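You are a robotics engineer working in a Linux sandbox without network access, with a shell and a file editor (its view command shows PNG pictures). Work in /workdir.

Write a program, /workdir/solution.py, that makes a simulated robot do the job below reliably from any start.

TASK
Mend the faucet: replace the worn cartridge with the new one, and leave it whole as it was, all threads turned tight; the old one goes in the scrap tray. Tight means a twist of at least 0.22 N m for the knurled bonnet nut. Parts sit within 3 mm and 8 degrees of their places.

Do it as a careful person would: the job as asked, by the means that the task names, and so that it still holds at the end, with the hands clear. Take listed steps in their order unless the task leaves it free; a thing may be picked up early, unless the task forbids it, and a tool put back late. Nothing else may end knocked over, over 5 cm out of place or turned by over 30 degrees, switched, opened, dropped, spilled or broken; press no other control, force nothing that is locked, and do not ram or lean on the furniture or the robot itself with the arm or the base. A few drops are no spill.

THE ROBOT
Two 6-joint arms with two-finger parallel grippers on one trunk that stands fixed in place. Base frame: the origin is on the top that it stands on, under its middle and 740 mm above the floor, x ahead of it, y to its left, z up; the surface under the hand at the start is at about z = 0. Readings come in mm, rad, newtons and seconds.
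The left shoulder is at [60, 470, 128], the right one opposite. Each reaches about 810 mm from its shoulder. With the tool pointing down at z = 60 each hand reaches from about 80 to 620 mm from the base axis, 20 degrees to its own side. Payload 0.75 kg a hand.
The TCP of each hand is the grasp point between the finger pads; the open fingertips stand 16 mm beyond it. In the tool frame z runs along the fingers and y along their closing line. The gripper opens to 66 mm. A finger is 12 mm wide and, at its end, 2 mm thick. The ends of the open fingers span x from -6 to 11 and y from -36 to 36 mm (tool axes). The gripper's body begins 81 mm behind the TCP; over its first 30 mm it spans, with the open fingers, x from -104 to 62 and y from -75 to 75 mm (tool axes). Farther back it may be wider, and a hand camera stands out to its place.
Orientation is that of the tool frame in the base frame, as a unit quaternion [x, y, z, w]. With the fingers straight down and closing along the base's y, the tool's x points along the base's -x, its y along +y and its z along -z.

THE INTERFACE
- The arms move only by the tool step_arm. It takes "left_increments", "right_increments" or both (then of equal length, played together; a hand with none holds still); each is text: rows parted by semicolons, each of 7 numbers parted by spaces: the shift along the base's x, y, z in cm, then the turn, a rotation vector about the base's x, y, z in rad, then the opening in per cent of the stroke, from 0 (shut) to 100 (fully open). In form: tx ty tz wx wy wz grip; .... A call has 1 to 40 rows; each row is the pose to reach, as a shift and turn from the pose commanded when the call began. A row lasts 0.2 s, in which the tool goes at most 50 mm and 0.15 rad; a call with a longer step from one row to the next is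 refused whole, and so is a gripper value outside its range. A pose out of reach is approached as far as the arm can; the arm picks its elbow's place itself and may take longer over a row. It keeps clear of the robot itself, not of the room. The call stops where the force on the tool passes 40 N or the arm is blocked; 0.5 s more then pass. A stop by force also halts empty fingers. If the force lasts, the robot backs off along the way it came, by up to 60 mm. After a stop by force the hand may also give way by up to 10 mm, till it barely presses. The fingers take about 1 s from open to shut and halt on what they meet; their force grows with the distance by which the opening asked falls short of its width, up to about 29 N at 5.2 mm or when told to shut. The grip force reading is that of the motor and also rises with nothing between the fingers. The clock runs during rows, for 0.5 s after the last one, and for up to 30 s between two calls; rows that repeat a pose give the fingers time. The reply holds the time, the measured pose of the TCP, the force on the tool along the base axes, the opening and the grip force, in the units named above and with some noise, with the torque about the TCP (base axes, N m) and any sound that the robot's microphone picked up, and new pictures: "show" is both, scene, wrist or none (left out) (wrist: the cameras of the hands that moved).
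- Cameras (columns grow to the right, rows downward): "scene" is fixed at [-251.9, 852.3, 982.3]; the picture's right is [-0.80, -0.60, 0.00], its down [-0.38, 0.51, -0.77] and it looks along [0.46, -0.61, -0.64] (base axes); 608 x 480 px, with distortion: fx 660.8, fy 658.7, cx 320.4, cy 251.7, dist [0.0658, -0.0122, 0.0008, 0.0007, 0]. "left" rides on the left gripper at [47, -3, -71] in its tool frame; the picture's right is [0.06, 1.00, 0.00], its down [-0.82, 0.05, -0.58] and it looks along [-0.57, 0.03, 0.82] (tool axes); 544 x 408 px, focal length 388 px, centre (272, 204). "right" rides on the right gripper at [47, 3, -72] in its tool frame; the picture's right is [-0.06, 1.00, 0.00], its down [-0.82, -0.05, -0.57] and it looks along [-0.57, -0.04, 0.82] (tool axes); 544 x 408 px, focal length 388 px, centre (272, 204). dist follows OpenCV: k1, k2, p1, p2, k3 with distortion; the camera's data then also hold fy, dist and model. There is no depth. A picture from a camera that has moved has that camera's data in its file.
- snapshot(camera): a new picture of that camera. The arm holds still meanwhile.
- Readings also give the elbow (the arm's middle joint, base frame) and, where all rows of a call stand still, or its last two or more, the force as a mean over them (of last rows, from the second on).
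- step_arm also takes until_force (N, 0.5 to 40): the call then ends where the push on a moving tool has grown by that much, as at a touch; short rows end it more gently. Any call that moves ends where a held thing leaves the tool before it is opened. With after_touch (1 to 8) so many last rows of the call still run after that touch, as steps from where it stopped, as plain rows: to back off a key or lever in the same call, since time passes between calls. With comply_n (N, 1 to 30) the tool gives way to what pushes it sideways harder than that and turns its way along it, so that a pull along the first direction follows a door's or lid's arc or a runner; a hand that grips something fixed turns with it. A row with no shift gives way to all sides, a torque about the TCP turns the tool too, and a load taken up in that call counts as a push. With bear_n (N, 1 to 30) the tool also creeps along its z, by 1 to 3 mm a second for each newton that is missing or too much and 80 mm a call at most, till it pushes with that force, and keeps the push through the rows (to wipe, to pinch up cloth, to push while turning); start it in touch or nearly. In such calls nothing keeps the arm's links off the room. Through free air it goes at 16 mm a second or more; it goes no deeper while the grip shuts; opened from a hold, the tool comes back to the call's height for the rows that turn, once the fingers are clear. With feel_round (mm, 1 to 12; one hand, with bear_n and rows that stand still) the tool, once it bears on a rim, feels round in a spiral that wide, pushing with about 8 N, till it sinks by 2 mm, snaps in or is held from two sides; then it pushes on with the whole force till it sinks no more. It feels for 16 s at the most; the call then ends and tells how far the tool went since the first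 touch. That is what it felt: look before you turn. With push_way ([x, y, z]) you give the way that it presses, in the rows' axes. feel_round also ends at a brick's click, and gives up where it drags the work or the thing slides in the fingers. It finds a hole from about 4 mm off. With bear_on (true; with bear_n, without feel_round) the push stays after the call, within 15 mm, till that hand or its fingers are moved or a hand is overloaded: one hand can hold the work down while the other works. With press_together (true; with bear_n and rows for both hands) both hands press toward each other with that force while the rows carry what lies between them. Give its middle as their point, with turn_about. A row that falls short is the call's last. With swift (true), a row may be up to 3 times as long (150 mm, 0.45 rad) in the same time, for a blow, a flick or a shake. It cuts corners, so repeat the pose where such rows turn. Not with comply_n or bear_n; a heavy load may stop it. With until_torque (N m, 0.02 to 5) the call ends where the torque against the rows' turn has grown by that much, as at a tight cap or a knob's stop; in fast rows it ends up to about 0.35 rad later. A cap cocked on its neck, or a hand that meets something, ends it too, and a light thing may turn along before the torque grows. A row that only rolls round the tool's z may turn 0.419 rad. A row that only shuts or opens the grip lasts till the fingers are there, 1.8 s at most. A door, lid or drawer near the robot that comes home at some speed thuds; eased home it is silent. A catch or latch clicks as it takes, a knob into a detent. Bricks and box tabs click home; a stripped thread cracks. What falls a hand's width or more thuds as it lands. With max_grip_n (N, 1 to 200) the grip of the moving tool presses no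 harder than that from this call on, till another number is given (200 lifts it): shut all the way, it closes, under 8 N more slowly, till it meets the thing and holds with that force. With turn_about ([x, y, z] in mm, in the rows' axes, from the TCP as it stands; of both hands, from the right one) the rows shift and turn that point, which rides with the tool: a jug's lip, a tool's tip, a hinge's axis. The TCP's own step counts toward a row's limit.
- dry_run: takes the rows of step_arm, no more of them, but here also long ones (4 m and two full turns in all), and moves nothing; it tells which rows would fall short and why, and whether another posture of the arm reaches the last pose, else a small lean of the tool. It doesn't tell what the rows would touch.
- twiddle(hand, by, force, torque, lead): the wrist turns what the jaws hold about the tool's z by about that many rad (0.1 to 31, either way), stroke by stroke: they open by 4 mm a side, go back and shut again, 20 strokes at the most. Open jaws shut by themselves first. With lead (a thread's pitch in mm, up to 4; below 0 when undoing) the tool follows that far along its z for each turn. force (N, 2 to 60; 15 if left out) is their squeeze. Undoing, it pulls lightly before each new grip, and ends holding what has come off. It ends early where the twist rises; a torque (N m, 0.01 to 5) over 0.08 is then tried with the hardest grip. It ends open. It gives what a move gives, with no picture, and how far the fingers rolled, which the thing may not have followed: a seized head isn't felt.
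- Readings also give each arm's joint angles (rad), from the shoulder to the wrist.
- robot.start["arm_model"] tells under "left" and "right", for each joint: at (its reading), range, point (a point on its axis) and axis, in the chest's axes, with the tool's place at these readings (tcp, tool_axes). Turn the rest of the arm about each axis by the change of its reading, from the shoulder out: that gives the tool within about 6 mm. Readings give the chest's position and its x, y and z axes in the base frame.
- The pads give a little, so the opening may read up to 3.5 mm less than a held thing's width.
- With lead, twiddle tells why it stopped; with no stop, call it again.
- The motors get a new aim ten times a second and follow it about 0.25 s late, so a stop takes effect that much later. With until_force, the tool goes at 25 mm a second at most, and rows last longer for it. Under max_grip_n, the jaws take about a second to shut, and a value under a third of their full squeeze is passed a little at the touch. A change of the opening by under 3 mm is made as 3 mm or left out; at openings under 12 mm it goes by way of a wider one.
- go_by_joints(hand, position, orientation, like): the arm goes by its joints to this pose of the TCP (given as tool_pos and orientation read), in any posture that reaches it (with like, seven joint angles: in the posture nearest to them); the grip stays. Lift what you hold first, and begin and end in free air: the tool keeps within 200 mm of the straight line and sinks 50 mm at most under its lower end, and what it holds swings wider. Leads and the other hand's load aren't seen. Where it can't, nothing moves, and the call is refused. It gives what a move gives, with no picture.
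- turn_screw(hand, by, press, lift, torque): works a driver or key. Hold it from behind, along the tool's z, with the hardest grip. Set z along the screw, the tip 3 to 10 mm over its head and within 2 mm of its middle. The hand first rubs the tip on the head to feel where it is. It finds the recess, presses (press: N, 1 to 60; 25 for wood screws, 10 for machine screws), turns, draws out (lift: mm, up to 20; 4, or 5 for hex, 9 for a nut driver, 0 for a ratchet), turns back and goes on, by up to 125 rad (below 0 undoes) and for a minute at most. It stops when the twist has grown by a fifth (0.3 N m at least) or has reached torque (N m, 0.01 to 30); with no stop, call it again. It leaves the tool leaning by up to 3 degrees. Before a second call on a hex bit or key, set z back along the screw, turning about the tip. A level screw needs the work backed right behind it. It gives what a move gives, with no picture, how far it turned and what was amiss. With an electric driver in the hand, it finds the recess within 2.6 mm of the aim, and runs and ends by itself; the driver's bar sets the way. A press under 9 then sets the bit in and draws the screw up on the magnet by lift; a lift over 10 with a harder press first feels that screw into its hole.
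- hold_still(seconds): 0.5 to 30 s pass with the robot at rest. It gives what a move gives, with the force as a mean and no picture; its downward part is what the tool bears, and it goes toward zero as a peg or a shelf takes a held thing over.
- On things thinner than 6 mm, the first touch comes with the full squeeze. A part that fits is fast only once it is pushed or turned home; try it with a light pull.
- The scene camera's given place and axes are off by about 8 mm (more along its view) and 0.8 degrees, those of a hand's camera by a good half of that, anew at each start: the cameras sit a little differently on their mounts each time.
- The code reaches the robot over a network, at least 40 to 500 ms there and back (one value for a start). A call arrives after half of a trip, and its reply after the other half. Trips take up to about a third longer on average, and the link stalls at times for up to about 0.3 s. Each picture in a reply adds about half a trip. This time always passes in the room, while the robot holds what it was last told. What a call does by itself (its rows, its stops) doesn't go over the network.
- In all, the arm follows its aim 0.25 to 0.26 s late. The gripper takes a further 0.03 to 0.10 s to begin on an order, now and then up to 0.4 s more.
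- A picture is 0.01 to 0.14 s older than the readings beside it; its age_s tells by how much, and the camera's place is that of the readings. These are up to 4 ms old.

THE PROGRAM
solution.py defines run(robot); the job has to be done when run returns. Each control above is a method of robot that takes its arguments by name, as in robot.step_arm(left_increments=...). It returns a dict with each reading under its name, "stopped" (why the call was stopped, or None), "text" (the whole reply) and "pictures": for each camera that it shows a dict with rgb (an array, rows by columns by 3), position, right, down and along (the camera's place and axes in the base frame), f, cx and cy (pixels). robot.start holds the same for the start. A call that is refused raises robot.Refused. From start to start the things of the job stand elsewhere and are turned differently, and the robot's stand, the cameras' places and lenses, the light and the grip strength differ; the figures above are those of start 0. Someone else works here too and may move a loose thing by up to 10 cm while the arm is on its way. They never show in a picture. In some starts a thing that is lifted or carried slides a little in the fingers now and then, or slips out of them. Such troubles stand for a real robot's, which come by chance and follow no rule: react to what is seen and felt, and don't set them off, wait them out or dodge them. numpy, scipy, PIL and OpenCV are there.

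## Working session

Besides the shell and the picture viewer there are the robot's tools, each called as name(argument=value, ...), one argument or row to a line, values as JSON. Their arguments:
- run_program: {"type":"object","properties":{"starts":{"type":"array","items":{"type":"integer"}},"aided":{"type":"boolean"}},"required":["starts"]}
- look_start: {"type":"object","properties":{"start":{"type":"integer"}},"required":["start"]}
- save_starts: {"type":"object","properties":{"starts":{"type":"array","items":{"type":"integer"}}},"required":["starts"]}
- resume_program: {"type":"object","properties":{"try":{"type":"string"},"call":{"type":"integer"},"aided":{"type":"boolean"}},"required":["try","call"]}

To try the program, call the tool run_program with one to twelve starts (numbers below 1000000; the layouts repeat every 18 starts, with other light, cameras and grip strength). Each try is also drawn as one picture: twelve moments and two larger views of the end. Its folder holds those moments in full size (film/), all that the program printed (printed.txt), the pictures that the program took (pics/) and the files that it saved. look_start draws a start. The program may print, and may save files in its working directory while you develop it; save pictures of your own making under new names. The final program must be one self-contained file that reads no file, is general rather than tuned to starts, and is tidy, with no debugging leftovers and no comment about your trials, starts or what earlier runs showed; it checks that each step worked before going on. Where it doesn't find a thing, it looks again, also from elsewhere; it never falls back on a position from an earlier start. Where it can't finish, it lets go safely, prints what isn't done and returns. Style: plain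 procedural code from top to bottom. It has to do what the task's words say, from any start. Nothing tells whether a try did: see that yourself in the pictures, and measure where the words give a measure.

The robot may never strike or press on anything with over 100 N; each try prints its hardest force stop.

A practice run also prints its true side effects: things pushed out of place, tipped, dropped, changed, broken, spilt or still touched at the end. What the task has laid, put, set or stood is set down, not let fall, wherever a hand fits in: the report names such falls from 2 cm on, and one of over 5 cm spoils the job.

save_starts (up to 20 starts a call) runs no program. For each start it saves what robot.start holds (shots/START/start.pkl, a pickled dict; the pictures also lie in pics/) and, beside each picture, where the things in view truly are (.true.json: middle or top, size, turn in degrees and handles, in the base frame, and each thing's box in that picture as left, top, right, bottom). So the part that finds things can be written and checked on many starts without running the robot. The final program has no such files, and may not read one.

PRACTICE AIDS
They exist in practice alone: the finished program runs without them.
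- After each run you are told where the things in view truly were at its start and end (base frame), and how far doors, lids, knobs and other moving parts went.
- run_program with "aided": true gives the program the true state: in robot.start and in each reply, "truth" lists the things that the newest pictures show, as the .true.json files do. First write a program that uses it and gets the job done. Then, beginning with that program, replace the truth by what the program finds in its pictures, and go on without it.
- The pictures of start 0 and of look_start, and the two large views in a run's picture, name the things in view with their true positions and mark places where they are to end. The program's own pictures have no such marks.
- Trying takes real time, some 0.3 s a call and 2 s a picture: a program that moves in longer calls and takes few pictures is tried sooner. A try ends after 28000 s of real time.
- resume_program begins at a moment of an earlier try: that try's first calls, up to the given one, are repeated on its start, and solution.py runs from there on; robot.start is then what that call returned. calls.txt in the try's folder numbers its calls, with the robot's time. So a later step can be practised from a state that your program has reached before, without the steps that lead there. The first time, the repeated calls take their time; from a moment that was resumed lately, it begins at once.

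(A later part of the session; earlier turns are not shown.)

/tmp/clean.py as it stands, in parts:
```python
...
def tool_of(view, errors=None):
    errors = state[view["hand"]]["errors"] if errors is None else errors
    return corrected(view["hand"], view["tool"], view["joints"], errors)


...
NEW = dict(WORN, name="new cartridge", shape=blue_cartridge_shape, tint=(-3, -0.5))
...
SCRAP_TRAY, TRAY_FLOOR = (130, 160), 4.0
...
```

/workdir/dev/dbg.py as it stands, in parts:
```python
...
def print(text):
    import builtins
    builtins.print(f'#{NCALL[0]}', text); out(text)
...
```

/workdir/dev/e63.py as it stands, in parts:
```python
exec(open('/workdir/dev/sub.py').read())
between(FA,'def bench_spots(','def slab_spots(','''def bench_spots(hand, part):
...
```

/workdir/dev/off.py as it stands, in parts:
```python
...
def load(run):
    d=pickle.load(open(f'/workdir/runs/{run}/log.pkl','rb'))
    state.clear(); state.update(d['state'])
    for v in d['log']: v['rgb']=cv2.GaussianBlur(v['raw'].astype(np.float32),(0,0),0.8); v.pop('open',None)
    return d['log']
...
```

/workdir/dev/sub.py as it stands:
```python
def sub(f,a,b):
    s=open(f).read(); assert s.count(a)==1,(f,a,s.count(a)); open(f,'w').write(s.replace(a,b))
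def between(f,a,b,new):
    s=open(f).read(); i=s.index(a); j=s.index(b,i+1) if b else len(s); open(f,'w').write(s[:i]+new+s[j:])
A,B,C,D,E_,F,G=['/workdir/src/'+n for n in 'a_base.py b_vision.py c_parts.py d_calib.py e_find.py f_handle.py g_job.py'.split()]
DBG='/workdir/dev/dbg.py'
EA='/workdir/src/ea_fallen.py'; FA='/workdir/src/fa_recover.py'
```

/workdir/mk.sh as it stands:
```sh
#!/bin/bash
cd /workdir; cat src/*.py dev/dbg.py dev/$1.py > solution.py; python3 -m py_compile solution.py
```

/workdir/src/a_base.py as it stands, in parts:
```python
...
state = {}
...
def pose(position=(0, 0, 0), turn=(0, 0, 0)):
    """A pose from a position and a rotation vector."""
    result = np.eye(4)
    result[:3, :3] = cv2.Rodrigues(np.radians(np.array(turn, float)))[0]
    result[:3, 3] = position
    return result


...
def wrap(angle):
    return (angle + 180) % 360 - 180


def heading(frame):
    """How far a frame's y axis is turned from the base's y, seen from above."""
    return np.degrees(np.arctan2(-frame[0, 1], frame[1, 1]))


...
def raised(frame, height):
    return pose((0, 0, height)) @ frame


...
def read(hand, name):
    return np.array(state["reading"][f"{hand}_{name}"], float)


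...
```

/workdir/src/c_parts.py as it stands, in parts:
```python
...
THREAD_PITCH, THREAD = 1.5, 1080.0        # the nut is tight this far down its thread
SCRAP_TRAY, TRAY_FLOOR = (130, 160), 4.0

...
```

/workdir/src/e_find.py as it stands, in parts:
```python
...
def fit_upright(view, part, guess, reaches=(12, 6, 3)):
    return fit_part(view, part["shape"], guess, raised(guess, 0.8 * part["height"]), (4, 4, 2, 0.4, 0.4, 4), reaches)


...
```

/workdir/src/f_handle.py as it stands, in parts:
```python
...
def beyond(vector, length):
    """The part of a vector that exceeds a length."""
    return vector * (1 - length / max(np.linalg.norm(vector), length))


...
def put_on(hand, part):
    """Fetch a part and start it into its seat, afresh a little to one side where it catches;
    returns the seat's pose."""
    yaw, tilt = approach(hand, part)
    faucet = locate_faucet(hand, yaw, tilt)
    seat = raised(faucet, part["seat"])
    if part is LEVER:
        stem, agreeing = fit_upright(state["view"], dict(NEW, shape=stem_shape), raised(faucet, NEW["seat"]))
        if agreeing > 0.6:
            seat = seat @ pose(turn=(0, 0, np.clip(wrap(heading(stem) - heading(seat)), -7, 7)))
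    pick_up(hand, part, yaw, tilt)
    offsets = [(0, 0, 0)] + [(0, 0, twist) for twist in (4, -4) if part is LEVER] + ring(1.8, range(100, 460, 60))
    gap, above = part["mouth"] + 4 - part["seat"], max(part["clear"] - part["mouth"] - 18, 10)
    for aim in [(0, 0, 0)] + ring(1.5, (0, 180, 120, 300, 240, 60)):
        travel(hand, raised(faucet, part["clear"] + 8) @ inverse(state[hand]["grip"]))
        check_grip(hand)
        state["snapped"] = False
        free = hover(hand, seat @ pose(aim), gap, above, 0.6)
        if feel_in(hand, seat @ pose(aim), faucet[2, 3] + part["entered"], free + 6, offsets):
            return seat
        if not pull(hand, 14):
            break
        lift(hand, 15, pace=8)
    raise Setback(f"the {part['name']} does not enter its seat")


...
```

```bash
cd /workdir; ./mk.sh full; cat dev/sumry.py | head -30
```

```text
import sys,re,glob,numpy as np
for d in sorted(glob.glob(f'/workdir/runs/{sys.argv[1]}_*')):
    L=open(d+'/trace.txt').read().split('\n'); S=[l for l in L if l.startswith('**')]
    g=[float(l.split()[3]) for l in S if 'check_grip #' in l]
    fu=[float(re.search(r' (\d\.\d\d) moved',l).group(1)) for l in S if 'fit_upright #' in l]
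    fi=[re.search(r'(True|False) (\d+) steps Fz \S+\.\.(\S+)',l).groups() for l in S if 'feel_in #' in l]
    pu=[re.search(r'(True|False) (\d+) steps Fz (\S+)\.\.',l).groups() for l in S if 'pull #' in l]
    F=[np.linalg.norm(eval(re.search(r' F=(\[.*?\])',l).group(1))) for l in L if l.startswith('#')]
    T=[eval(re.search(r' T=(\[.*?\])',l).group(1))[2] for l in L if l.startswith('#') and l.split()[1].startswith('tighten_nut')]
    run=[float(re.search(r'T=(\S+)',l).group(1)) for l in S if 'turn_nut #' in l]
    heard=[re.search(r'heard: ([a-z, ]+)',l).group(1).strip() for l in S if 'heard:' in l]
    print(d.split('/')[-1],f'grip {min(g or [0]):.2f} up {min(fu or [0]):.2f} Fmax {max(F):.0f} pull',' '.join(a[0]+c for a,b,c in pu),'| in',' '.join(f'{a[0]}{b}/{c}' for a,b,c in fi),'| run',run[-5:],'T',len(T),T[-3:],'|',' '.join(heard), '| home' if any('press_home' in l for l in L) else '')
```

run_program(
  starts=[4002,4003,4004,4005,4006,4007,4014,4015,4017,4018,4019,4022],
  aided=true,
)

```text
start 4002: the program ran to its end; ended at 923 s after 569 calls; force stops 0; side effects: none; picture: runs/056_start4002/film.png
truly, at the start (base frame, mm): faucet middle [306.0, -35.0, 59.0], turned -63.0 degrees; new cartridge middle [396.0, 307.0, 37.0], turned -152.0 degrees; chrome dome cap middle [338.0, -18.0, 121.0], turned -63.0 degrees; chrome lever handle middle [304.0, -36.0, 150.0], turned -63.0 degrees; scrap tray top [333.0, -326.0, 4.0], turned -87.0 degrees; scrap tray middle [333.0, -326.0, 15.0], turned -87.0 degrees; white parts tray middle [365.0, 337.0, 8.0], turned -101.0 degrees; faucet leaflet middle [625.0, 266.0, 133.0], turned -90.0 degrees; orange crew t-shirt middle [557.0, -417.0, 44.0], its own corners (two of the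 hem, then the upper outer ends) [[463.0, -425.0, 3.0], [567.0, -399.0, 2.0], [476.0, -546.0, 12.0], [488.0, -358.0, 1.0]], the middle of its top edge [667.0, -449.0, 5.0], 12% lying open
truly, at the end (base frame, mm): faucet middle [306.0, -35.0, 59.0], turned -63.0 degrees; new cartridge middle [337.0, -20.0, 118.0], turned -63.0 degrees; chrome dome cap middle [338.0, -19.0, 121.0], turned -59.0 degrees; chrome lever handle middle [304.0, -36.0, 150.0], turned -63.0 degrees; worn cartridge middle [333.0, -326.0, 37.0], turned -96.0 degrees; scrap tray top [333.0, -326.0, 4.0], turned -87.0 degrees; white parts tray middle [365.0, 337.0, 8.0], turned -101.0 degrees; scrap tray middle [333.0, -326.0, 15.0], turned -87.0 degrees; orange crew t-shirt middle [557.0, -417.0, 44.0], its own corners (two of the hem, then the upper outer ends) [[463.0, -425.0, 3.0], [567.0, -399.0, 2.0], [476.0, -546.0, 12.0], [488.0, -358.0, 1.0]], the middle of its top edge [667.0, -449.0, 5.0], 12% lying open; faucet leaflet middle [625.0, 266.0, 133.0], turned -90.0 degrees
#569 undone -9 snapped True

start 4003: the program ran to its end; ended at 831 s after 559 calls; force stops 0; side effects: none; picture: runs/056_start4003/film.png
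truly, at the start (base frame, mm): faucet middle [297.0, -54.0, 59.0], turned -124.0 degrees; new cartridge middle [331.0, 322.0, 37.0], turned 60.0 degrees; chrome dome cap middle [326.0, -74.0, 121.0], turned -124.0 degrees; chrome lever handle middle [295.0, -53.0, 150.0], turned -124.0 degrees; scrap tray top [335.0, -310.0, 4.0], turned -105.0 degrees; scrap tray middle [335.0, -310.0, 15.0], turned -105.0 degrees; faucet leaflet middle [578.0, 193.0, 133.0], turned -104.0 degrees; white parts tray middle [291.0, 344.0, 8.0], turned -80.0 degrees; orange crew t-shirt middle [557.0, -418.0, 44.0], its own corners (two of the hem, then the upper outer ends) [[463.0, -425.0, 3.0], [567.0, -399.0, 2.0], [476.0, -546.0, 12.0], [488.0, -358.0, 1.0]], the middle of its top edge [667.0, -449.0, 5.0], 12% lying open
truly, at the end (base frame, mm): faucet middle [297.0, -59.0, 59.0], turned -127.0 degrees; new cartridge middle [325.0, -79.0, 118.0], turned -129.0 degrees; chrome dome cap middle [326.0, -80.0, 121.0], turned -127.0 degrees; chrome lever handle middle [296.0, -57.0, 150.0], turned -128.0 degrees; worn cartridge middle [334.0, -308.0, 37.0], turned -151.0 degrees; scrap tray top [335.0, -310.0, 4.0], turned -105.0 degrees; white parts tray middle [291.0, 344.0, 8.0], turned -80.0 degrees; scrap tray middle [335.0, -310.0, 15.0], turned -105.0 degrees; orange crew t-shirt middle [557.0, -418.0, 44.0], its own corners (two of the hem, then the upper outer ends) [[463.0, -425.0, 3.0], [567.0, -399.0, 2.0], [476.0, -546.0, 12.0], [488.0, -358.0, 1.0]], the middle of its top edge [667.0, -449.0, 5.0], 12% lying open
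#559 undone -11 snapped True

start 4004: the program ran to its end; ended at 1002 s after 598 calls; force stops 0; side effects: none; picture: runs/056_start4004/film.png
truly, at the start (base frame, mm): faucet middle [255.0, 151.0, 59.0], turned -90.0 degrees; new cartridge middle [394.0, 403.0, 37.0], turned -178.0 degrees; chrome dome cap middle [290.0, 151.0, 121.0], turned -90.0 degrees; chrome lever handle middle [252.0, 151.0, 150.0], turned -90.0 degrees; scrap tray top [302.0, -237.0, 4.0], turned -85.0 degrees; white parts tray middle [365.0, 369.0, 8.0], turned -110.0 degrees; faucet leaflet middle [594.0, 232.0, 133.0], turned -92.0 degrees; scrap tray middle [302.0, -237.0, 15.0], turned -85.0 degrees; orange crew t-shirt middle [557.0, -367.0, 44.0], its own corners (two of the hem, then the upper outer ends) [[463.0, -375.0, 3.0], [567.0, -349.0, 2.0], [476.0, -496.0, 12.0], [488.0, -308.0, 1.0]], the middle of its top edge [667.0, -399.0, 5.0], 12% lying open
truly, at the end (base frame, mm): faucet middle [256.0, 148.0, 59.0], turned -92.0 degrees; chrome dome cap middle [291.0, 146.0, 121.0], turned -100.0 degrees; chrome lever handle middle [253.0, 149.0, 150.0], turned -94.0 degrees; worn cartridge middle [304.0, -234.0, 37.0], turned -69.0 degrees; scrap tray top [302.0, -237.0, 4.0], turned -85.0 degrees; white parts tray middle [365.0, 369.0, 8.0], turned -110.0 degrees; scrap tray middle [302.0, -237.0, 15.0], turned -85.0 degrees; orange crew t-shirt middle [557.0, -367.0, 44.0], its own corners (two of the hem, then the upper outer ends) [[463.0, -375.0, 3.0], [567.0, -349.0, 2.0], [476.0, -496.0, 12.0], [488.0, -308.0, 1.0]], the middle of its top edge [667.0, -399.0, 5.0], 12% lying open; faucet leaflet middle [594.0, 232.0, 133.0],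 turned -92.0 degrees
#598 undone -23 snapped True

start 4005: the program ran to its end; ended at 1017 s after 560 calls; force stops 0; side effects: none; picture: runs/056_start4005/film.png
truly, at the start (base frame, mm): faucet middle [243.0, 62.0, 59.0], turned -71.0 degrees; new cartridge middle [278.0, 331.0, 37.0], turned 58.0 degrees; chrome dome cap middle [276.0, 73.0, 121.0], turned -71.0 degrees; chrome lever handle middle [240.0, 61.0, 150.0], turned -71.0 degrees; scrap tray top [233.0, -248.0, 4.0], turned -90.0 degrees; faucet leaflet middle [517.0, 246.0, 133.0], turned -92.0 degrees; white parts tray middle [301.0, 351.0, 8.0], turned -110.0 degrees; orange crew t-shirt middle [507.0, -367.0, 44.0], its own corners (two of the hem, then the upper outer ends) [[413.0, -375.0, 3.0], [517.0, -349.0, 2.0], [426.0, -496.0, 12.0], [438.0, -308.0, 1.0]], the middle of its top edge [617.0, -399.0, 5.0], 12% lying open; scrap tray middle [233.0, -248.0, 15.0], turned -90.0 degrees
truly, at the end (base frame, mm): faucet middle [244.0, 63.0, 59.0], turned -70.0 degrees; chrome dome cap middle [277.0, 75.0, 121.0], turned -107.0 degrees; chrome lever handle middle [241.0, 62.0, 150.0], turned -70.0 degrees; worn cartridge middle [232.0, -244.0, 37.0], turned -84.0 degrees; scrap tray top [233.0, -247.0, 4.0], turned -90.0 degrees; white parts tray middle [301.0, 351.0, 8.0], turned -110.0 degrees; orange crew t-shirt middle [507.0, -367.0, 44.0], its own corners (two of the hem, then the upper outer ends) [[413.0, -375.0, 3.0], [517.0, -349.0, 2.0], [426.0, -496.0, 12.0], [438.0, -308.0, 1.0]], the middle of its top edge [617.0, -399.0, 5.0], 12% lying open; scrap tray middle [233.0, -247.0, 15.0], turned -90.0 degrees; faucet leaflet middle [517.0,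 246.0, 133.0], turned -92.0 degrees
#560 undone -10 snapped True

start 4006: the program ran to its end; ended at 848 s after 567 calls; force stops 0; side effects: none; picture: runs/056_start4006/film.png
truly, at the start (base frame, mm): faucet middle [191.0, 55.0, 59.0], turned -155.0 degrees; new cartridge middle [246.0, 332.0, 37.0], turned 6.0 degrees; chrome dome cap middle [206.0, 23.0, 121.0], turned -155.0 degrees; chrome lever handle middle [190.0, 57.0, 150.0], turned -155.0 degrees; scrap tray top [308.0, -260.0, 4.0], turned -84.0 degrees; white parts tray middle [252.0, 358.0, 8.0], turned -75.0 degrees; scrap tray middle [308.0, -260.0, 15.0], turned -84.0 degrees; faucet leaflet middle [535.0, 339.0, 133.0], turned -90.0 degrees; orange crew t-shirt middle [507.0, -368.0, 44.0], its own corners (two of the hem, then the upper outer ends) [[413.0, -375.0, 3.0], [517.0, -349.0, 2.0], [426.0, -496.0, 12.0], [438.0, -308.0, 1.0]], the middle of its top edge [617.0, -399.0, 5.0], 12% lying open
truly, at the end (base frame, mm): faucet middle [191.0, 57.0, 59.0], turned -153.0 degrees; chrome dome cap middle [207.0, 25.0, 121.0], turned -157.0 degrees; chrome lever handle middle [192.0, 60.0, 150.0], turned -156.0 degrees; worn cartridge middle [309.0, -257.0, 37.0], turned 173.0 degrees; scrap tray top [308.0, -260.0, 4.0], turned -84.0 degrees; white parts tray middle [252.0, 358.0, 8.0], turned -75.0 degrees; scrap tray middle [308.0, -260.0, 15.0], turned -84.0 degrees; faucet leaflet middle [535.0, 339.0, 133.0], turned -90.0 degrees; orange crew t-shirt middle [507.0, -368.0, 44.0], its own corners (two of the hem, then the upper outer ends) [[413.0, -375.0, 3.0], [517.0, -349.0, 2.0], [426.0, -496.0, 12.0], [438.0, -308.0, 1.0]], the middle of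 its top edge [617.0, -399.0, 5.0], 12% lying open
#567 undone -3 snapped True

start 4007: the program ran to its end; ended at 793 s after 551 calls; force stops 0; side effects: none; picture: runs/056_start4007/film.png
truly, at the start (base frame, mm): faucet middle [250.0, 95.0, 59.0], turned -85.0 degrees; new cartridge middle [253.0, 263.0, 37.0], turned 162.0 degrees; chrome dome cap middle [285.0, 98.0, 121.0], turned -85.0 degrees; chrome lever handle middle [247.0, 95.0, 150.0], turned -85.0 degrees; scrap tray top [219.0, -240.0, 4.0], turned -110.0 degrees; faucet leaflet middle [482.0, 181.0, 133.0], turned -92.0 degrees; white parts tray middle [257.0, 298.0, 8.0], turned -80.0 degrees; scrap tray middle [219.0, -240.0, 15.0], turned -110.0 degrees
truly, at the end (base frame, mm): faucet middle [250.0, 96.0, 59.0], turned -85.0 degrees; chrome dome cap middle [285.0, 99.0, 121.0], turned -79.0 degrees; chrome lever handle middle [247.0, 98.0, 150.0], turned -88.0 degrees; worn cartridge middle [221.0, -237.0, 37.0], turned -51.0 degrees; scrap tray top [219.0, -240.0, 4.0], turned -110.0 degrees; orange crew t-shirt middle [457.0, -418.0, 44.0], its own corners (two of the hem, then the upper outer ends) [[363.0, -425.0, 3.0], [467.0, -399.0, 2.0], [376.0, -546.0, 12.0], [388.0, -358.0, 1.0]], the middle of its top edge [567.0, -449.0, 5.0], 12% lying open; white parts tray middle [257.0, 298.0, 8.0], turned -80.0 degrees; scrap tray middle [219.0, -240.0, 15.0], turned -110.0 degrees; faucet leaflet middle [482.0, 181.0, 133.0], turned -92.0 degrees
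#551 undone -3 snapped True

start 4014: the program ran to its end; ended at 843 s after 543 calls; force stops 0; side effects: none; picture: runs/056_start4014/film.png
truly, at the start (base frame, mm): faucet middle [343.0, 8.0, 59.0], turned -115.0 degrees; new cartridge middle [333.0, 314.0, 37.0], turned 119.0 degrees; chrome dome cap middle [375.0, -7.0, 121.0], turned -115.0 degrees; chrome lever handle middle [341.0, 9.0, 150.0], turned -115.0 degrees; scrap tray top [330.0, -279.0, 4.0], turned -69.0 degrees; scrap tray middle [330.0, -279.0, 15.0], turned -69.0 degrees; white parts tray middle [327.0, 364.0, 8.0], turned -83.0 degrees; orange crew t-shirt middle [557.0, -367.0, 44.0], its own corners (two of the hem, then the upper outer ends) [[463.0, -375.0, 3.0], [567.0, -349.0, 2.0], [476.0, -496.0, 12.0], [488.0, -308.0, 1.0]], the middle of its top edge [667.0, -399.0, 5.0], 12% lying open; faucet leaflet middle [614.0, 259.0, 133.0], turned -91.0 degrees
truly, at the end (base frame, mm): faucet middle [344.0, 6.0, 59.0], turned -116.0 degrees; new cartridge middle [375.0, -9.0, 118.0], turned -119.0 degrees; chrome dome cap middle [376.0, -9.0, 121.0], turned -124.0 degrees; chrome lever handle middle [342.0, 8.0, 150.0], turned -118.0 degrees; worn cartridge middle [329.0, -278.0, 37.0], turned -137.0 degrees; scrap tray top [330.0, -279.0, 4.0], turned -69.0 degrees; white parts tray middle [327.0, 364.0, 8.0], turned -83.0 degrees; scrap tray middle [330.0, -279.0, 15.0], turned -69.0 degrees; orange crew t-shirt middle [557.0, -367.0, 44.0], its own corners (two of the hem, then the upper outer ends) [[463.0, -375.0, 3.0], [567.0, -349.0, 2.0], [476.0, -496.0, 12.0], [488.0, -308.0, 1.0]], the middle of its top edge [667.0, -399.0, 5.0], 12%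 lying open; faucet leaflet middle [614.0, 259.0, 133.0], turned -91.0 degrees
#543 undone -18 snapped True

start 4015: the program ran to its end; ended at 950 s after 551 calls; force stops 0; side effects: none; picture: runs/056_start4015/film.png
truly, at the start (base frame, mm): faucet middle [290.0, 57.0, 59.0], turned -106.0 degrees; new cartridge middle [355.0, 275.0, 37.0], turned -6.0 degrees; chrome dome cap middle [324.0, 47.0, 121.0], turned -106.0 degrees; chrome lever handle middle [287.0, 57.0, 150.0], turned -106.0 degrees; scrap tray top [328.0, -228.0, 4.0], turned -73.0 degrees; white parts tray middle [359.0, 308.0, 8.0], turned -92.0 degrees; scrap tray middle [328.0, -228.0, 15.0], turned -73.0 degrees; faucet leaflet middle [587.0, 289.0, 133.0], turned -88.0 degrees
truly, at the end (base frame, mm): faucet middle [289.0, 58.0, 59.0], turned -105.0 degrees; chrome dome cap middle [323.0, 49.0, 121.0], turned -106.0 degrees; chrome lever handle middle [286.0, 60.0, 150.0], turned -107.0 degrees; worn cartridge middle [330.0, -224.0, 37.0], turned -124.0 degrees; white parts tray middle [359.0, 309.0, 8.0], turned -92.0 degrees; scrap tray middle [328.0, -228.0, 15.0], turned -73.0 degrees; orange crew t-shirt middle [557.0, -418.0, 44.0], its own corners (two of the hem, then the upper outer ends) [[463.0, -425.0, 3.0], [567.0, -399.0, 2.0], [476.0, -546.0, 12.0], [488.0, -358.0, 1.0]], the middle of its top edge [667.0, -449.0, 5.0], 12% lying open; faucet leaflet middle [587.0, 289.0, 133.0], turned -88.0 degrees
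#551 undone -3 snapped True

start 4017: the program ran to its end; ended at 1072 s after 605 calls; force stops 0; side effects: none; picture: runs/056_start4017/film.png
truly, at the start (base frame, mm): faucet middle [354.0, 109.0, 59.0], turned -134.0 degrees; new cartridge middle [329.0, 391.0, 37.0], turned 127.0 degrees; chrome dome cap middle [380.0, 84.0, 121.0], turned -134.0 degrees; chrome lever handle middle [352.0, 110.0, 150.0], turned -134.0 degrees; scrap tray top [330.0, -226.0, 4.0], turned -60.0 degrees; white parts tray middle [291.0, 393.0, 8.0], turned -106.0 degrees; orange crew t-shirt middle [557.0, -367.0, 44.0], its own corners (two of the hem, then the upper outer ends) [[463.0, -375.0, 3.0], [567.0, -349.0, 2.0], [476.0, -496.0, 12.0], [488.0, -308.0, 1.0]], the middle of its top edge [667.0, -399.0, 5.0], 12% lying open; faucet leaflet middle [599.0, 319.0, 133.0], turned -90.0 degrees; scrap tray middle [330.0, -226.0, 15.0], turned -60.0 degrees
truly, at the end (base frame, mm): faucet middle [353.0, 103.0, 59.0], turned -137.0 degrees; chrome dome cap middle [378.0, 77.0, 121.0], turned -142.0 degrees; chrome lever handle middle [351.0, 105.0, 150.0], turned -136.0 degrees; worn cartridge middle [328.0, -223.0, 37.0], turned -107.0 degrees; scrap tray top [330.0, -226.0, 4.0], turned -60.0 degrees; white parts tray middle [291.0, 393.0, 8.0], turned -106.0 degrees; scrap tray middle [330.0, -226.0, 15.0], turned -60.0 degrees; orange crew t-shirt middle [557.0, -367.0, 44.0], its own corners (two of the hem, then the upper outer ends) [[463.0, -375.0, 3.0], [567.0, -349.0, 2.0], [476.0, -496.0, 12.0], [488.0, -308.0, 1.0]], the middle of its top edge [667.0, -399.0, 5.0], 12% lying open; faucet leaflet middle [599.0, 319.0, 133.0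], turned -90.0 degrees
#374 Setback: the bonnet nut slipped out of the left hand.
#605 undone -8 snapped True

start 4018: the program ran to its end; ended at 799 s after 537 calls; force stops 0; side effects: none; picture: runs/056_start4018/film.png
truly, at the start (base frame, mm): faucet middle [277.0, 62.0, 59.0], turned -56.0 degrees; new cartridge middle [330.0, 356.0, 37.0], turned -140.0 degrees; chrome dome cap middle [306.0, 81.0, 121.0], turned -56.0 degrees; chrome lever handle middle [274.0, 60.0, 150.0], turned -56.0 degrees; white parts tray middle [311.0, 322.0, 8.0], turned -114.0 degrees; faucet leaflet middle [593.0, 187.0, 133.0], turned -98.0 degrees; scrap tray middle [332.0, -322.0, 15.0], turned -101.0 degrees
truly, at the end (base frame, mm): faucet middle [276.0, 62.0, 59.0], turned -56.0 degrees; chrome dome cap middle [305.0, 82.0, 121.0], turned -58.0 degrees; chrome lever handle middle [274.0, 60.0, 150.0], turned -55.0 degrees; worn cartridge middle [333.0, -318.0, 37.0], turned -95.0 degrees; scrap tray top [332.0, -322.0, 4.0], turned -101.0 degrees; scrap tray middle [332.0, -322.0, 15.0], turned -101.0 degrees; white parts tray middle [311.0, 322.0, 8.0], turned -114.0 degrees; orange crew t-shirt middle [557.0, -417.0, 44.0], its own corners (two of the hem, then the upper outer ends) [[463.0, -425.0, 3.0], [567.0, -399.0, 2.0], [476.0, -546.0, 12.0], [488.0, -358.0, 1.0]], the middle of its top edge [667.0, -449.0, 5.0], 12% lying open
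#537 undone 6 snapped True

start 4019: the program ran to its end; ended at 1634 s after 891 calls; force stops 0; side effects: none; picture: runs/056_start4019/film.png
truly, at the start (base frame, mm): faucet middle [310.0, 14.0, 59.0], turned -24.0 degrees; new cartridge middle [312.0, 249.0, 37.0], turned -87.0 degrees; chrome dome cap middle [324.0, 46.0, 121.0], turned -24.0 degrees; chrome lever handle middle [309.0, 11.0, 150.0], turned -24.0 degrees; scrap tray top [297.0, -291.0, 4.0], turned -109.0 degrees; white parts tray middle [350.0, 240.0, 8.0], turned -114.0 degrees; faucet leaflet middle [565.0, 139.0, 133.0], turned -93.0 degrees; scrap tray middle [297.0, -291.0, 15.0], turned -109.0 degrees
truly, at the end (base frame, mm): faucet middle [310.0, 11.0, 59.0], turned -26.0 degrees; chrome dome cap middle [326.0, 42.0, 121.0], turned -27.0 degrees; chrome lever handle middle [309.0, 8.0, 150.0], turned -26.0 degrees; worn cartridge middle [310.0, -287.0, 37.0], turned -51.0 degrees; scrap tray top [307.0, -288.0, 4.0], turned -106.0 degrees; scrap tray middle [307.0, -288.0, 15.0], turned -106.0 degrees; orange crew t-shirt middle [507.0, -467.0, 44.0], its own corners (two of the hem, then the upper outer ends) [[413.0, -475.0, 3.0], [517.0, -449.0, 2.0], [426.0, -596.0, 12.0], [438.0, -408.0, 1.0]], the middle of its top edge [617.0, -499.0, 5.0], 12% lying open; white parts tray middle [345.0, 242.0, 8.0], turned -114.0 degrees
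#102 Setback: the lever slipped out of the left hand.
#394 Setback: the worn cartridge slipped out of the right hand.
#461 Setback: the worn cartridge slipped out of the right hand.
#891 undone 3 snapped True

start 4022: the program ran to its end; ended at 812 s after 556 calls; force stops 0; side effects: none; picture: runs/056_start4022/film.png
truly, at the start (base frame, mm): faucet middle [255.0, 151.0, 59.0], turned -90.0 degrees; new cartridge middle [394.0, 403.0, 37.0], turned -178.0 degrees; chrome dome cap middle [290.0, 151.0, 121.0], turned -90.0 degrees; chrome lever handle middle [252.0, 151.0, 150.0], turned -90.0 degrees; scrap tray top [302.0, -237.0, 4.0], turned -85.0 degrees; white parts tray middle [365.0, 369.0, 8.0], turned -110.0 degrees; faucet leaflet middle [594.0, 232.0, 133.0], turned -92.0 degrees; scrap tray middle [302.0, -237.0, 15.0], turned -85.0 degrees; orange crew t-shirt middle [557.0, -367.0, 44.0], its own corners (two of the hem, then the upper outer ends) [[463.0, -375.0, 3.0], [567.0, -349.0, 2.0], [476.0, -496.0, 12.0], [488.0, -308.0, 1.0]], the middle of its top edge [667.0, -399.0, 5.0], 12% lying open
truly, at the end (base frame, mm): faucet middle [256.0, 147.0, 59.0], turned -92.0 degrees; chrome dome cap middle [291.0, 145.0, 121.0], turned -93.0 degrees; chrome lever handle middle [253.0, 148.0, 150.0], turned -95.0 degrees; worn cartridge middle [305.0, -237.0, 37.0], turned -71.0 degrees; scrap tray top [302.0, -237.0, 4.0], turned -85.0 degrees; white parts tray middle [365.0, 369.0, 8.0], turned -110.0 degrees; scrap tray middle [302.0, -237.0, 15.0], turned -85.0 degrees; orange crew t-shirt middle [557.0, -367.0, 44.0], its own corners (two of the hem, then the upper outer ends) [[463.0, -375.0, 3.0],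 [567.0, -349.0, 2.0], [476.0, -496.0, 12.0], [488.0, -308.0, 1.0]], the middle of its top edge [667.0, -399.0, 5.0], 12% lying open; faucet leaflet middle [594.0, 232.0, 133.0], turned -92.0 degrees
#556 undone -7 snapped True
```

```bash
cd /workdir; cat > dev/t67.py <<'E'
exec(open('/workdir/dev/off.py').read())
import os
final={4002:0,4003:-1,4004:-2,4005:0,4006:-3,4007:-3,4014:-2,4015:-2,4017:1,4018:1,4019:0,4022:-3}
print('start final | cart-faucet true, stem est | faucet est err, lever est err')
for s,f in final.items():
    L=load(f'056_start{s}'); h=state['nearer']; F=state[h]['faucet']
    v=[v for v in L if 'locate_faucet' in v['who']][-1]; tr={t['name']:t for t in v['truth']}
    stem,a=fit_upright(v,dict(NEW,shape=stem_shape),raised(F,NEW['seat']))
    g=L[-1]; tg={t['name']:t for t in g['truth']}
    le=wrap(heading(tool_of(g)@state[h]['grip'])-tg['chrome lever handle']['yaw'])
    c=tr.get('new cartridge',{}).get('yaw',np.nan)
    print(s,f,'|',wrap(c-tr['faucet']['yaw']),round(wrap(heading(stem)-heading(F)),1),round(a,2),'|',round(wrap(heading(F)-tr['faucet']['yaw']),1),round(le,1))
E
python3 dev/t67.py; grep '^\*\*' runs/056_start4019/trace.txt | sed -n '/== call .* scrap/,/== call .* fit_c/p' | cut -c1-170
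```

```text
start final | cart-faucet true, stem est | faucet est err, lever est err
4002 0 | 0.0 0.2 0.9 | 0.4 0.5
4003 -1 | -2.0 -1.3 0.71 | 0.5 -0.4
4004 -2 | 0.0 -1.2 0.87 | 0.4 1.3
4005 0 | 0.0 -0.4 0.8 | 1.7 1.4
4006 -3 | -2.0 -2.4 0.88 | -0.4 0.1
4007 -3 | -1.0 -3.3 0.78 | -0.0 0.4
4014 -2 | -3.0 -0.9 0.81 | -0.8 -0.1
4015 -2 | 1.0 -1.2 0.84 | -0.1 1.1
4017 1 | 4.0 -0.3 0.86 | -0.8 -2.0
4018 1 | 0.0 -0.7 0.75 | 1.2 -0.3
4019 0 | -1.0 -0.5 0.9 | -0.6 -0.8
4022 -3 | 0.0 -1.5 0.88 | 0.2 -0.6
** == call 332 scrap worn cartridge
**   find_scrap_tray #336 [ 306. -292.] looks 1
**   locate #339 OPENED [332.8  47.5   1. ] yaw -23.1 moved [-2.   2.6 -0.4] tilt 16 looks 1
**   fit_upright #352 OPENED 0.80 moved [ 0.2  0.5 -0.4]
**   pull #370 False 4 steps Fz -15..-7 side 10
**   hold_down #382  l t=803.6 p=[278.4  86.1  54.8] yaw=82.2 z=[ 16.8 -27. ] F=[-4.7, 8.0, 24.8] T=[0.02, -0.04, 0.0] w=0.0 9 steps Fz 1..25 side 9
**       #394 creep<pull<draw_out<take_off<remove< stopped in row 3 (right hand): the held thing left the tool;..e held thing left the tool; the commanded pose is now the
** Setback: the worn cartridge slipped out of the right hand.
**   exact_place #408 [333.  47. 132.] score 0.18 [333.  43. 129.] up 3 low 95 | worn cartridge [323.0, 44.0, 127.0] yaw -22.0 tilt 3 z [93.0, 162.0]
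**   plan_grip #408 right at [ 0.  0. 46.] w 23 tilt 13 yline -0.01 x 0.23
**   pull #428 False 6 steps Fz -16..-6 side 10
**   hold_down #440  l t=905.3 p=[277.4  85.   54.7] yaw=82.1 z=[ 16.6 -27.2] F=[-4.4, 8.1, 24.0] T=[0.09, -0.01, 0.01] w=0.0 9 steps Fz 1..24 side 9
**   pull #450 True 10 steps Fz -21..-4 side 9
**   take_fallen #456  r t=930.1 p=[333.2  39.8 188.1] yaw=-141.0 z=[10.4 10.7] u=[337.9  45.8 136.2] F=[3.6, 7.7, 1.6] T=[-0.04, 0.05, 0.06] w=21.7 
**   check_grip #457 0.74 [  4.4  -0.6 -52.9] yaw 130.0 lean [-6.9  1. ]
**   plan_landing #457 [ 117. -196.    1.] up 4 tilt 3
**       #461 move<travel<set_down<lay_down<recove heard: thud | stopped in row 9 (right hand): the held thing ..e held thing left the tool; the commanded pose is now the
** Setback: the worn cartridge slipped out of the right hand.
**   exact_place #480 [ 116. -198.   18.] score 0.01 [ 111. -194.   40.] up 131 low 15 | worn cartridge [201.0, -272.0, 17.0] yaw 110.0 tilt 90 z [-8.0, 42.0]
**   exact_place #511 [ 208. -270.   18.] score 0.23 [ 208. -272.   23.] up 90 low 5 | worn cartridge [201.0, -272.0, 17.0] yaw 110.0 tilt 90 z [-8.0, 42.0]
**   plan_grip #511 right at [ 0.  0. 22.] w 35 tilt 30 yline -0.06 x 0.49
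**   take_fallen #532  r t=1086.5 p=[ 202.4 -274.5   50.6] yaw=19.3 z=[-26.2 -12.7] u=[ 176.  -284.1   46.4] F=[-0.2, -1.1, -4.6] T=[0.1, -0.05, 0.02] w=33.6 
**   check_grip #533 0.77 [-21.8  -0.2 -18.1] yaw -15.4 lean [49.7  0.5]
**   plan_landing #533 [ 113. -195.    1.] up 4 tilt 56
**   check_grip #537 0.79 [-21.7  -0.2 -18.2] yaw -15.4 lean [49.6  0.5]
**   set_down #550 [ 112.7 -195.     1.2] yaw -39.9 l 4 steps Fz 2..10 side 4
**   exact_place #568 [ 115. -195.   18.] score 0.28 [ 115. -196.   38.] up 0 low 5 | worn cartridge [108.0, -196.0, 33.0] yaw 25.0 tilt 0 z [0.0, 66.0]
**   find_scrap_tray #572 [ 316. -290.] looks 1
**   locate #575 worn cartridge [ 114.8 -195.4    3.2] yaw 21.5 moved [ 0.   0.2 -1.7] tilt 16 looks 1
**   fit_upright #580 worn cartridge 0.78 moved [-0.   0.4  0.1]
**   check_grip #590 0.90 [  2.4   0.3 -56.4] yaw -80.9 lean [-0.3 -0.5]
**   set_down #599 [ 316.3 -289.6    4. ] yaw -50.2 3 steps Fz 2..7 side 2
**   find_scrap_tray #601 [ 316. -290.] looks 1
** == call 601 fit_cartridge new cartridge
```

```bash
cd /workdir; python3 - <<'E'
exec(open('/workdir/dev/sub.py').read())
sub(F,'''            seat = seat @ pose(turn=(0, 0, np.clip(wrap(heading(stem) - heading(seat)), -7, 7)))
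''','''            seat = seat @ pose(turn=(0, 0, np.clip(beyond(wrap(heading(stem) - heading(seat)), STEM_PLAY), -5, 5)))
''')
sub(C,'''SCRAP_TRAY, TRAY_FLOOR''','''STEM_PLAY = 2.0                           # the lever may be turned this far against the stem
SCRAP_TRAY, TRAY_FLOOR''')
E
python3 -c "
exec(open('/workdir/dev/off.py').read()); print(beyond(np.float64(-3.3),2),beyond(np.float64(0.),2),beyond(np.float64(1.),2))"
python3 dev/sumry.py 056 | sed 's/.*| in//; s/| run.*T [0-9]*/ T/' | cut -c1-150; ./mk.sh full
```

```text
-1.2999999999999998 0.0 0.0
 T6/3 F34/34 T5/2 F11/14 F2/13 F2/12 T6/2 T13/23 T4/2 T15/18  T [0.41, 0.58, 0.51] | pop pop snap snap 
 T6/4 F37/32 T4/3 F5/12 F2/13 F1/12 T7/3 T8/20 T7/1 T9/17  T [0.33, 0.53, 0.59] | pop pop snap snap 
 T6/2 F22/34 T6/6 F2/11 F3/13 F2/14 T8/3 T7/23 T6/3 T8/22  T [0.44, 0.54, 0.59] | pop pop snap snap 
 T7/2 F27/36 T10/9 F4/12 F2/12 F1/11 T18/10 T6/21 T6/2 T10/21  T [0.49, 0.58, 0.62] | pop pop snap snap 
 T5/2 F29/36 T7/2 F5/11 F4/15 F1/11 T10/2 T6/17 T6/3 T8/17  T [0.48, 0.53, 0.56] | pop pop snap snap 
 T6/4 F25/35 T10/9 F3/10 F3/14 F1/12 T7/3 T5/16 T7/1 T9/15  T [0.45, 0.52, 0.52] | pop pop snap snap 
 T4/3 F35/36 T22/10 F2/14 F2/13 F2/16 T6/4 T12/18 T6/1 T14/18  T [0.4, 0.54, 0.57] | pop pop snap snap 
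 T5/1 F27/34 T6/1 F8/12 F2/10 F2/11 T10/2 T10/18 T7/1 T12/22  T [0.18, 0.59, 0.7] | pop pop snap snap 
 T6/3 F30/33 T9/2 F6/10 F4/13 T1/10 T13/10 T8/19 T6/2 T17/21  T [0.41, 0.52, 0.56] | pop pop thud snap snap 
 T6/2 F27/34 T6/2 F8/11 F2/13 F1/11 T9/3 T8/21 T8/3 T11/19  T [0.12, 0.52, 0.54] | pop pop snap snap 
 T5/2 F29/33 T4/2 F7/10 F4/13 F1/12 T12/3 T7/16 T5/2 T10/20  T [0.48, 0.55, 0.58] | pop thud pop thud snap snap 
 T6/2 F21/31 T17/10 F3/14 F2/14 F1/13 T9/7 T4/16 T8/1 T8/20  T [0.47, 0.5, 0.54] | pop pop snap snap pop snap | home
```

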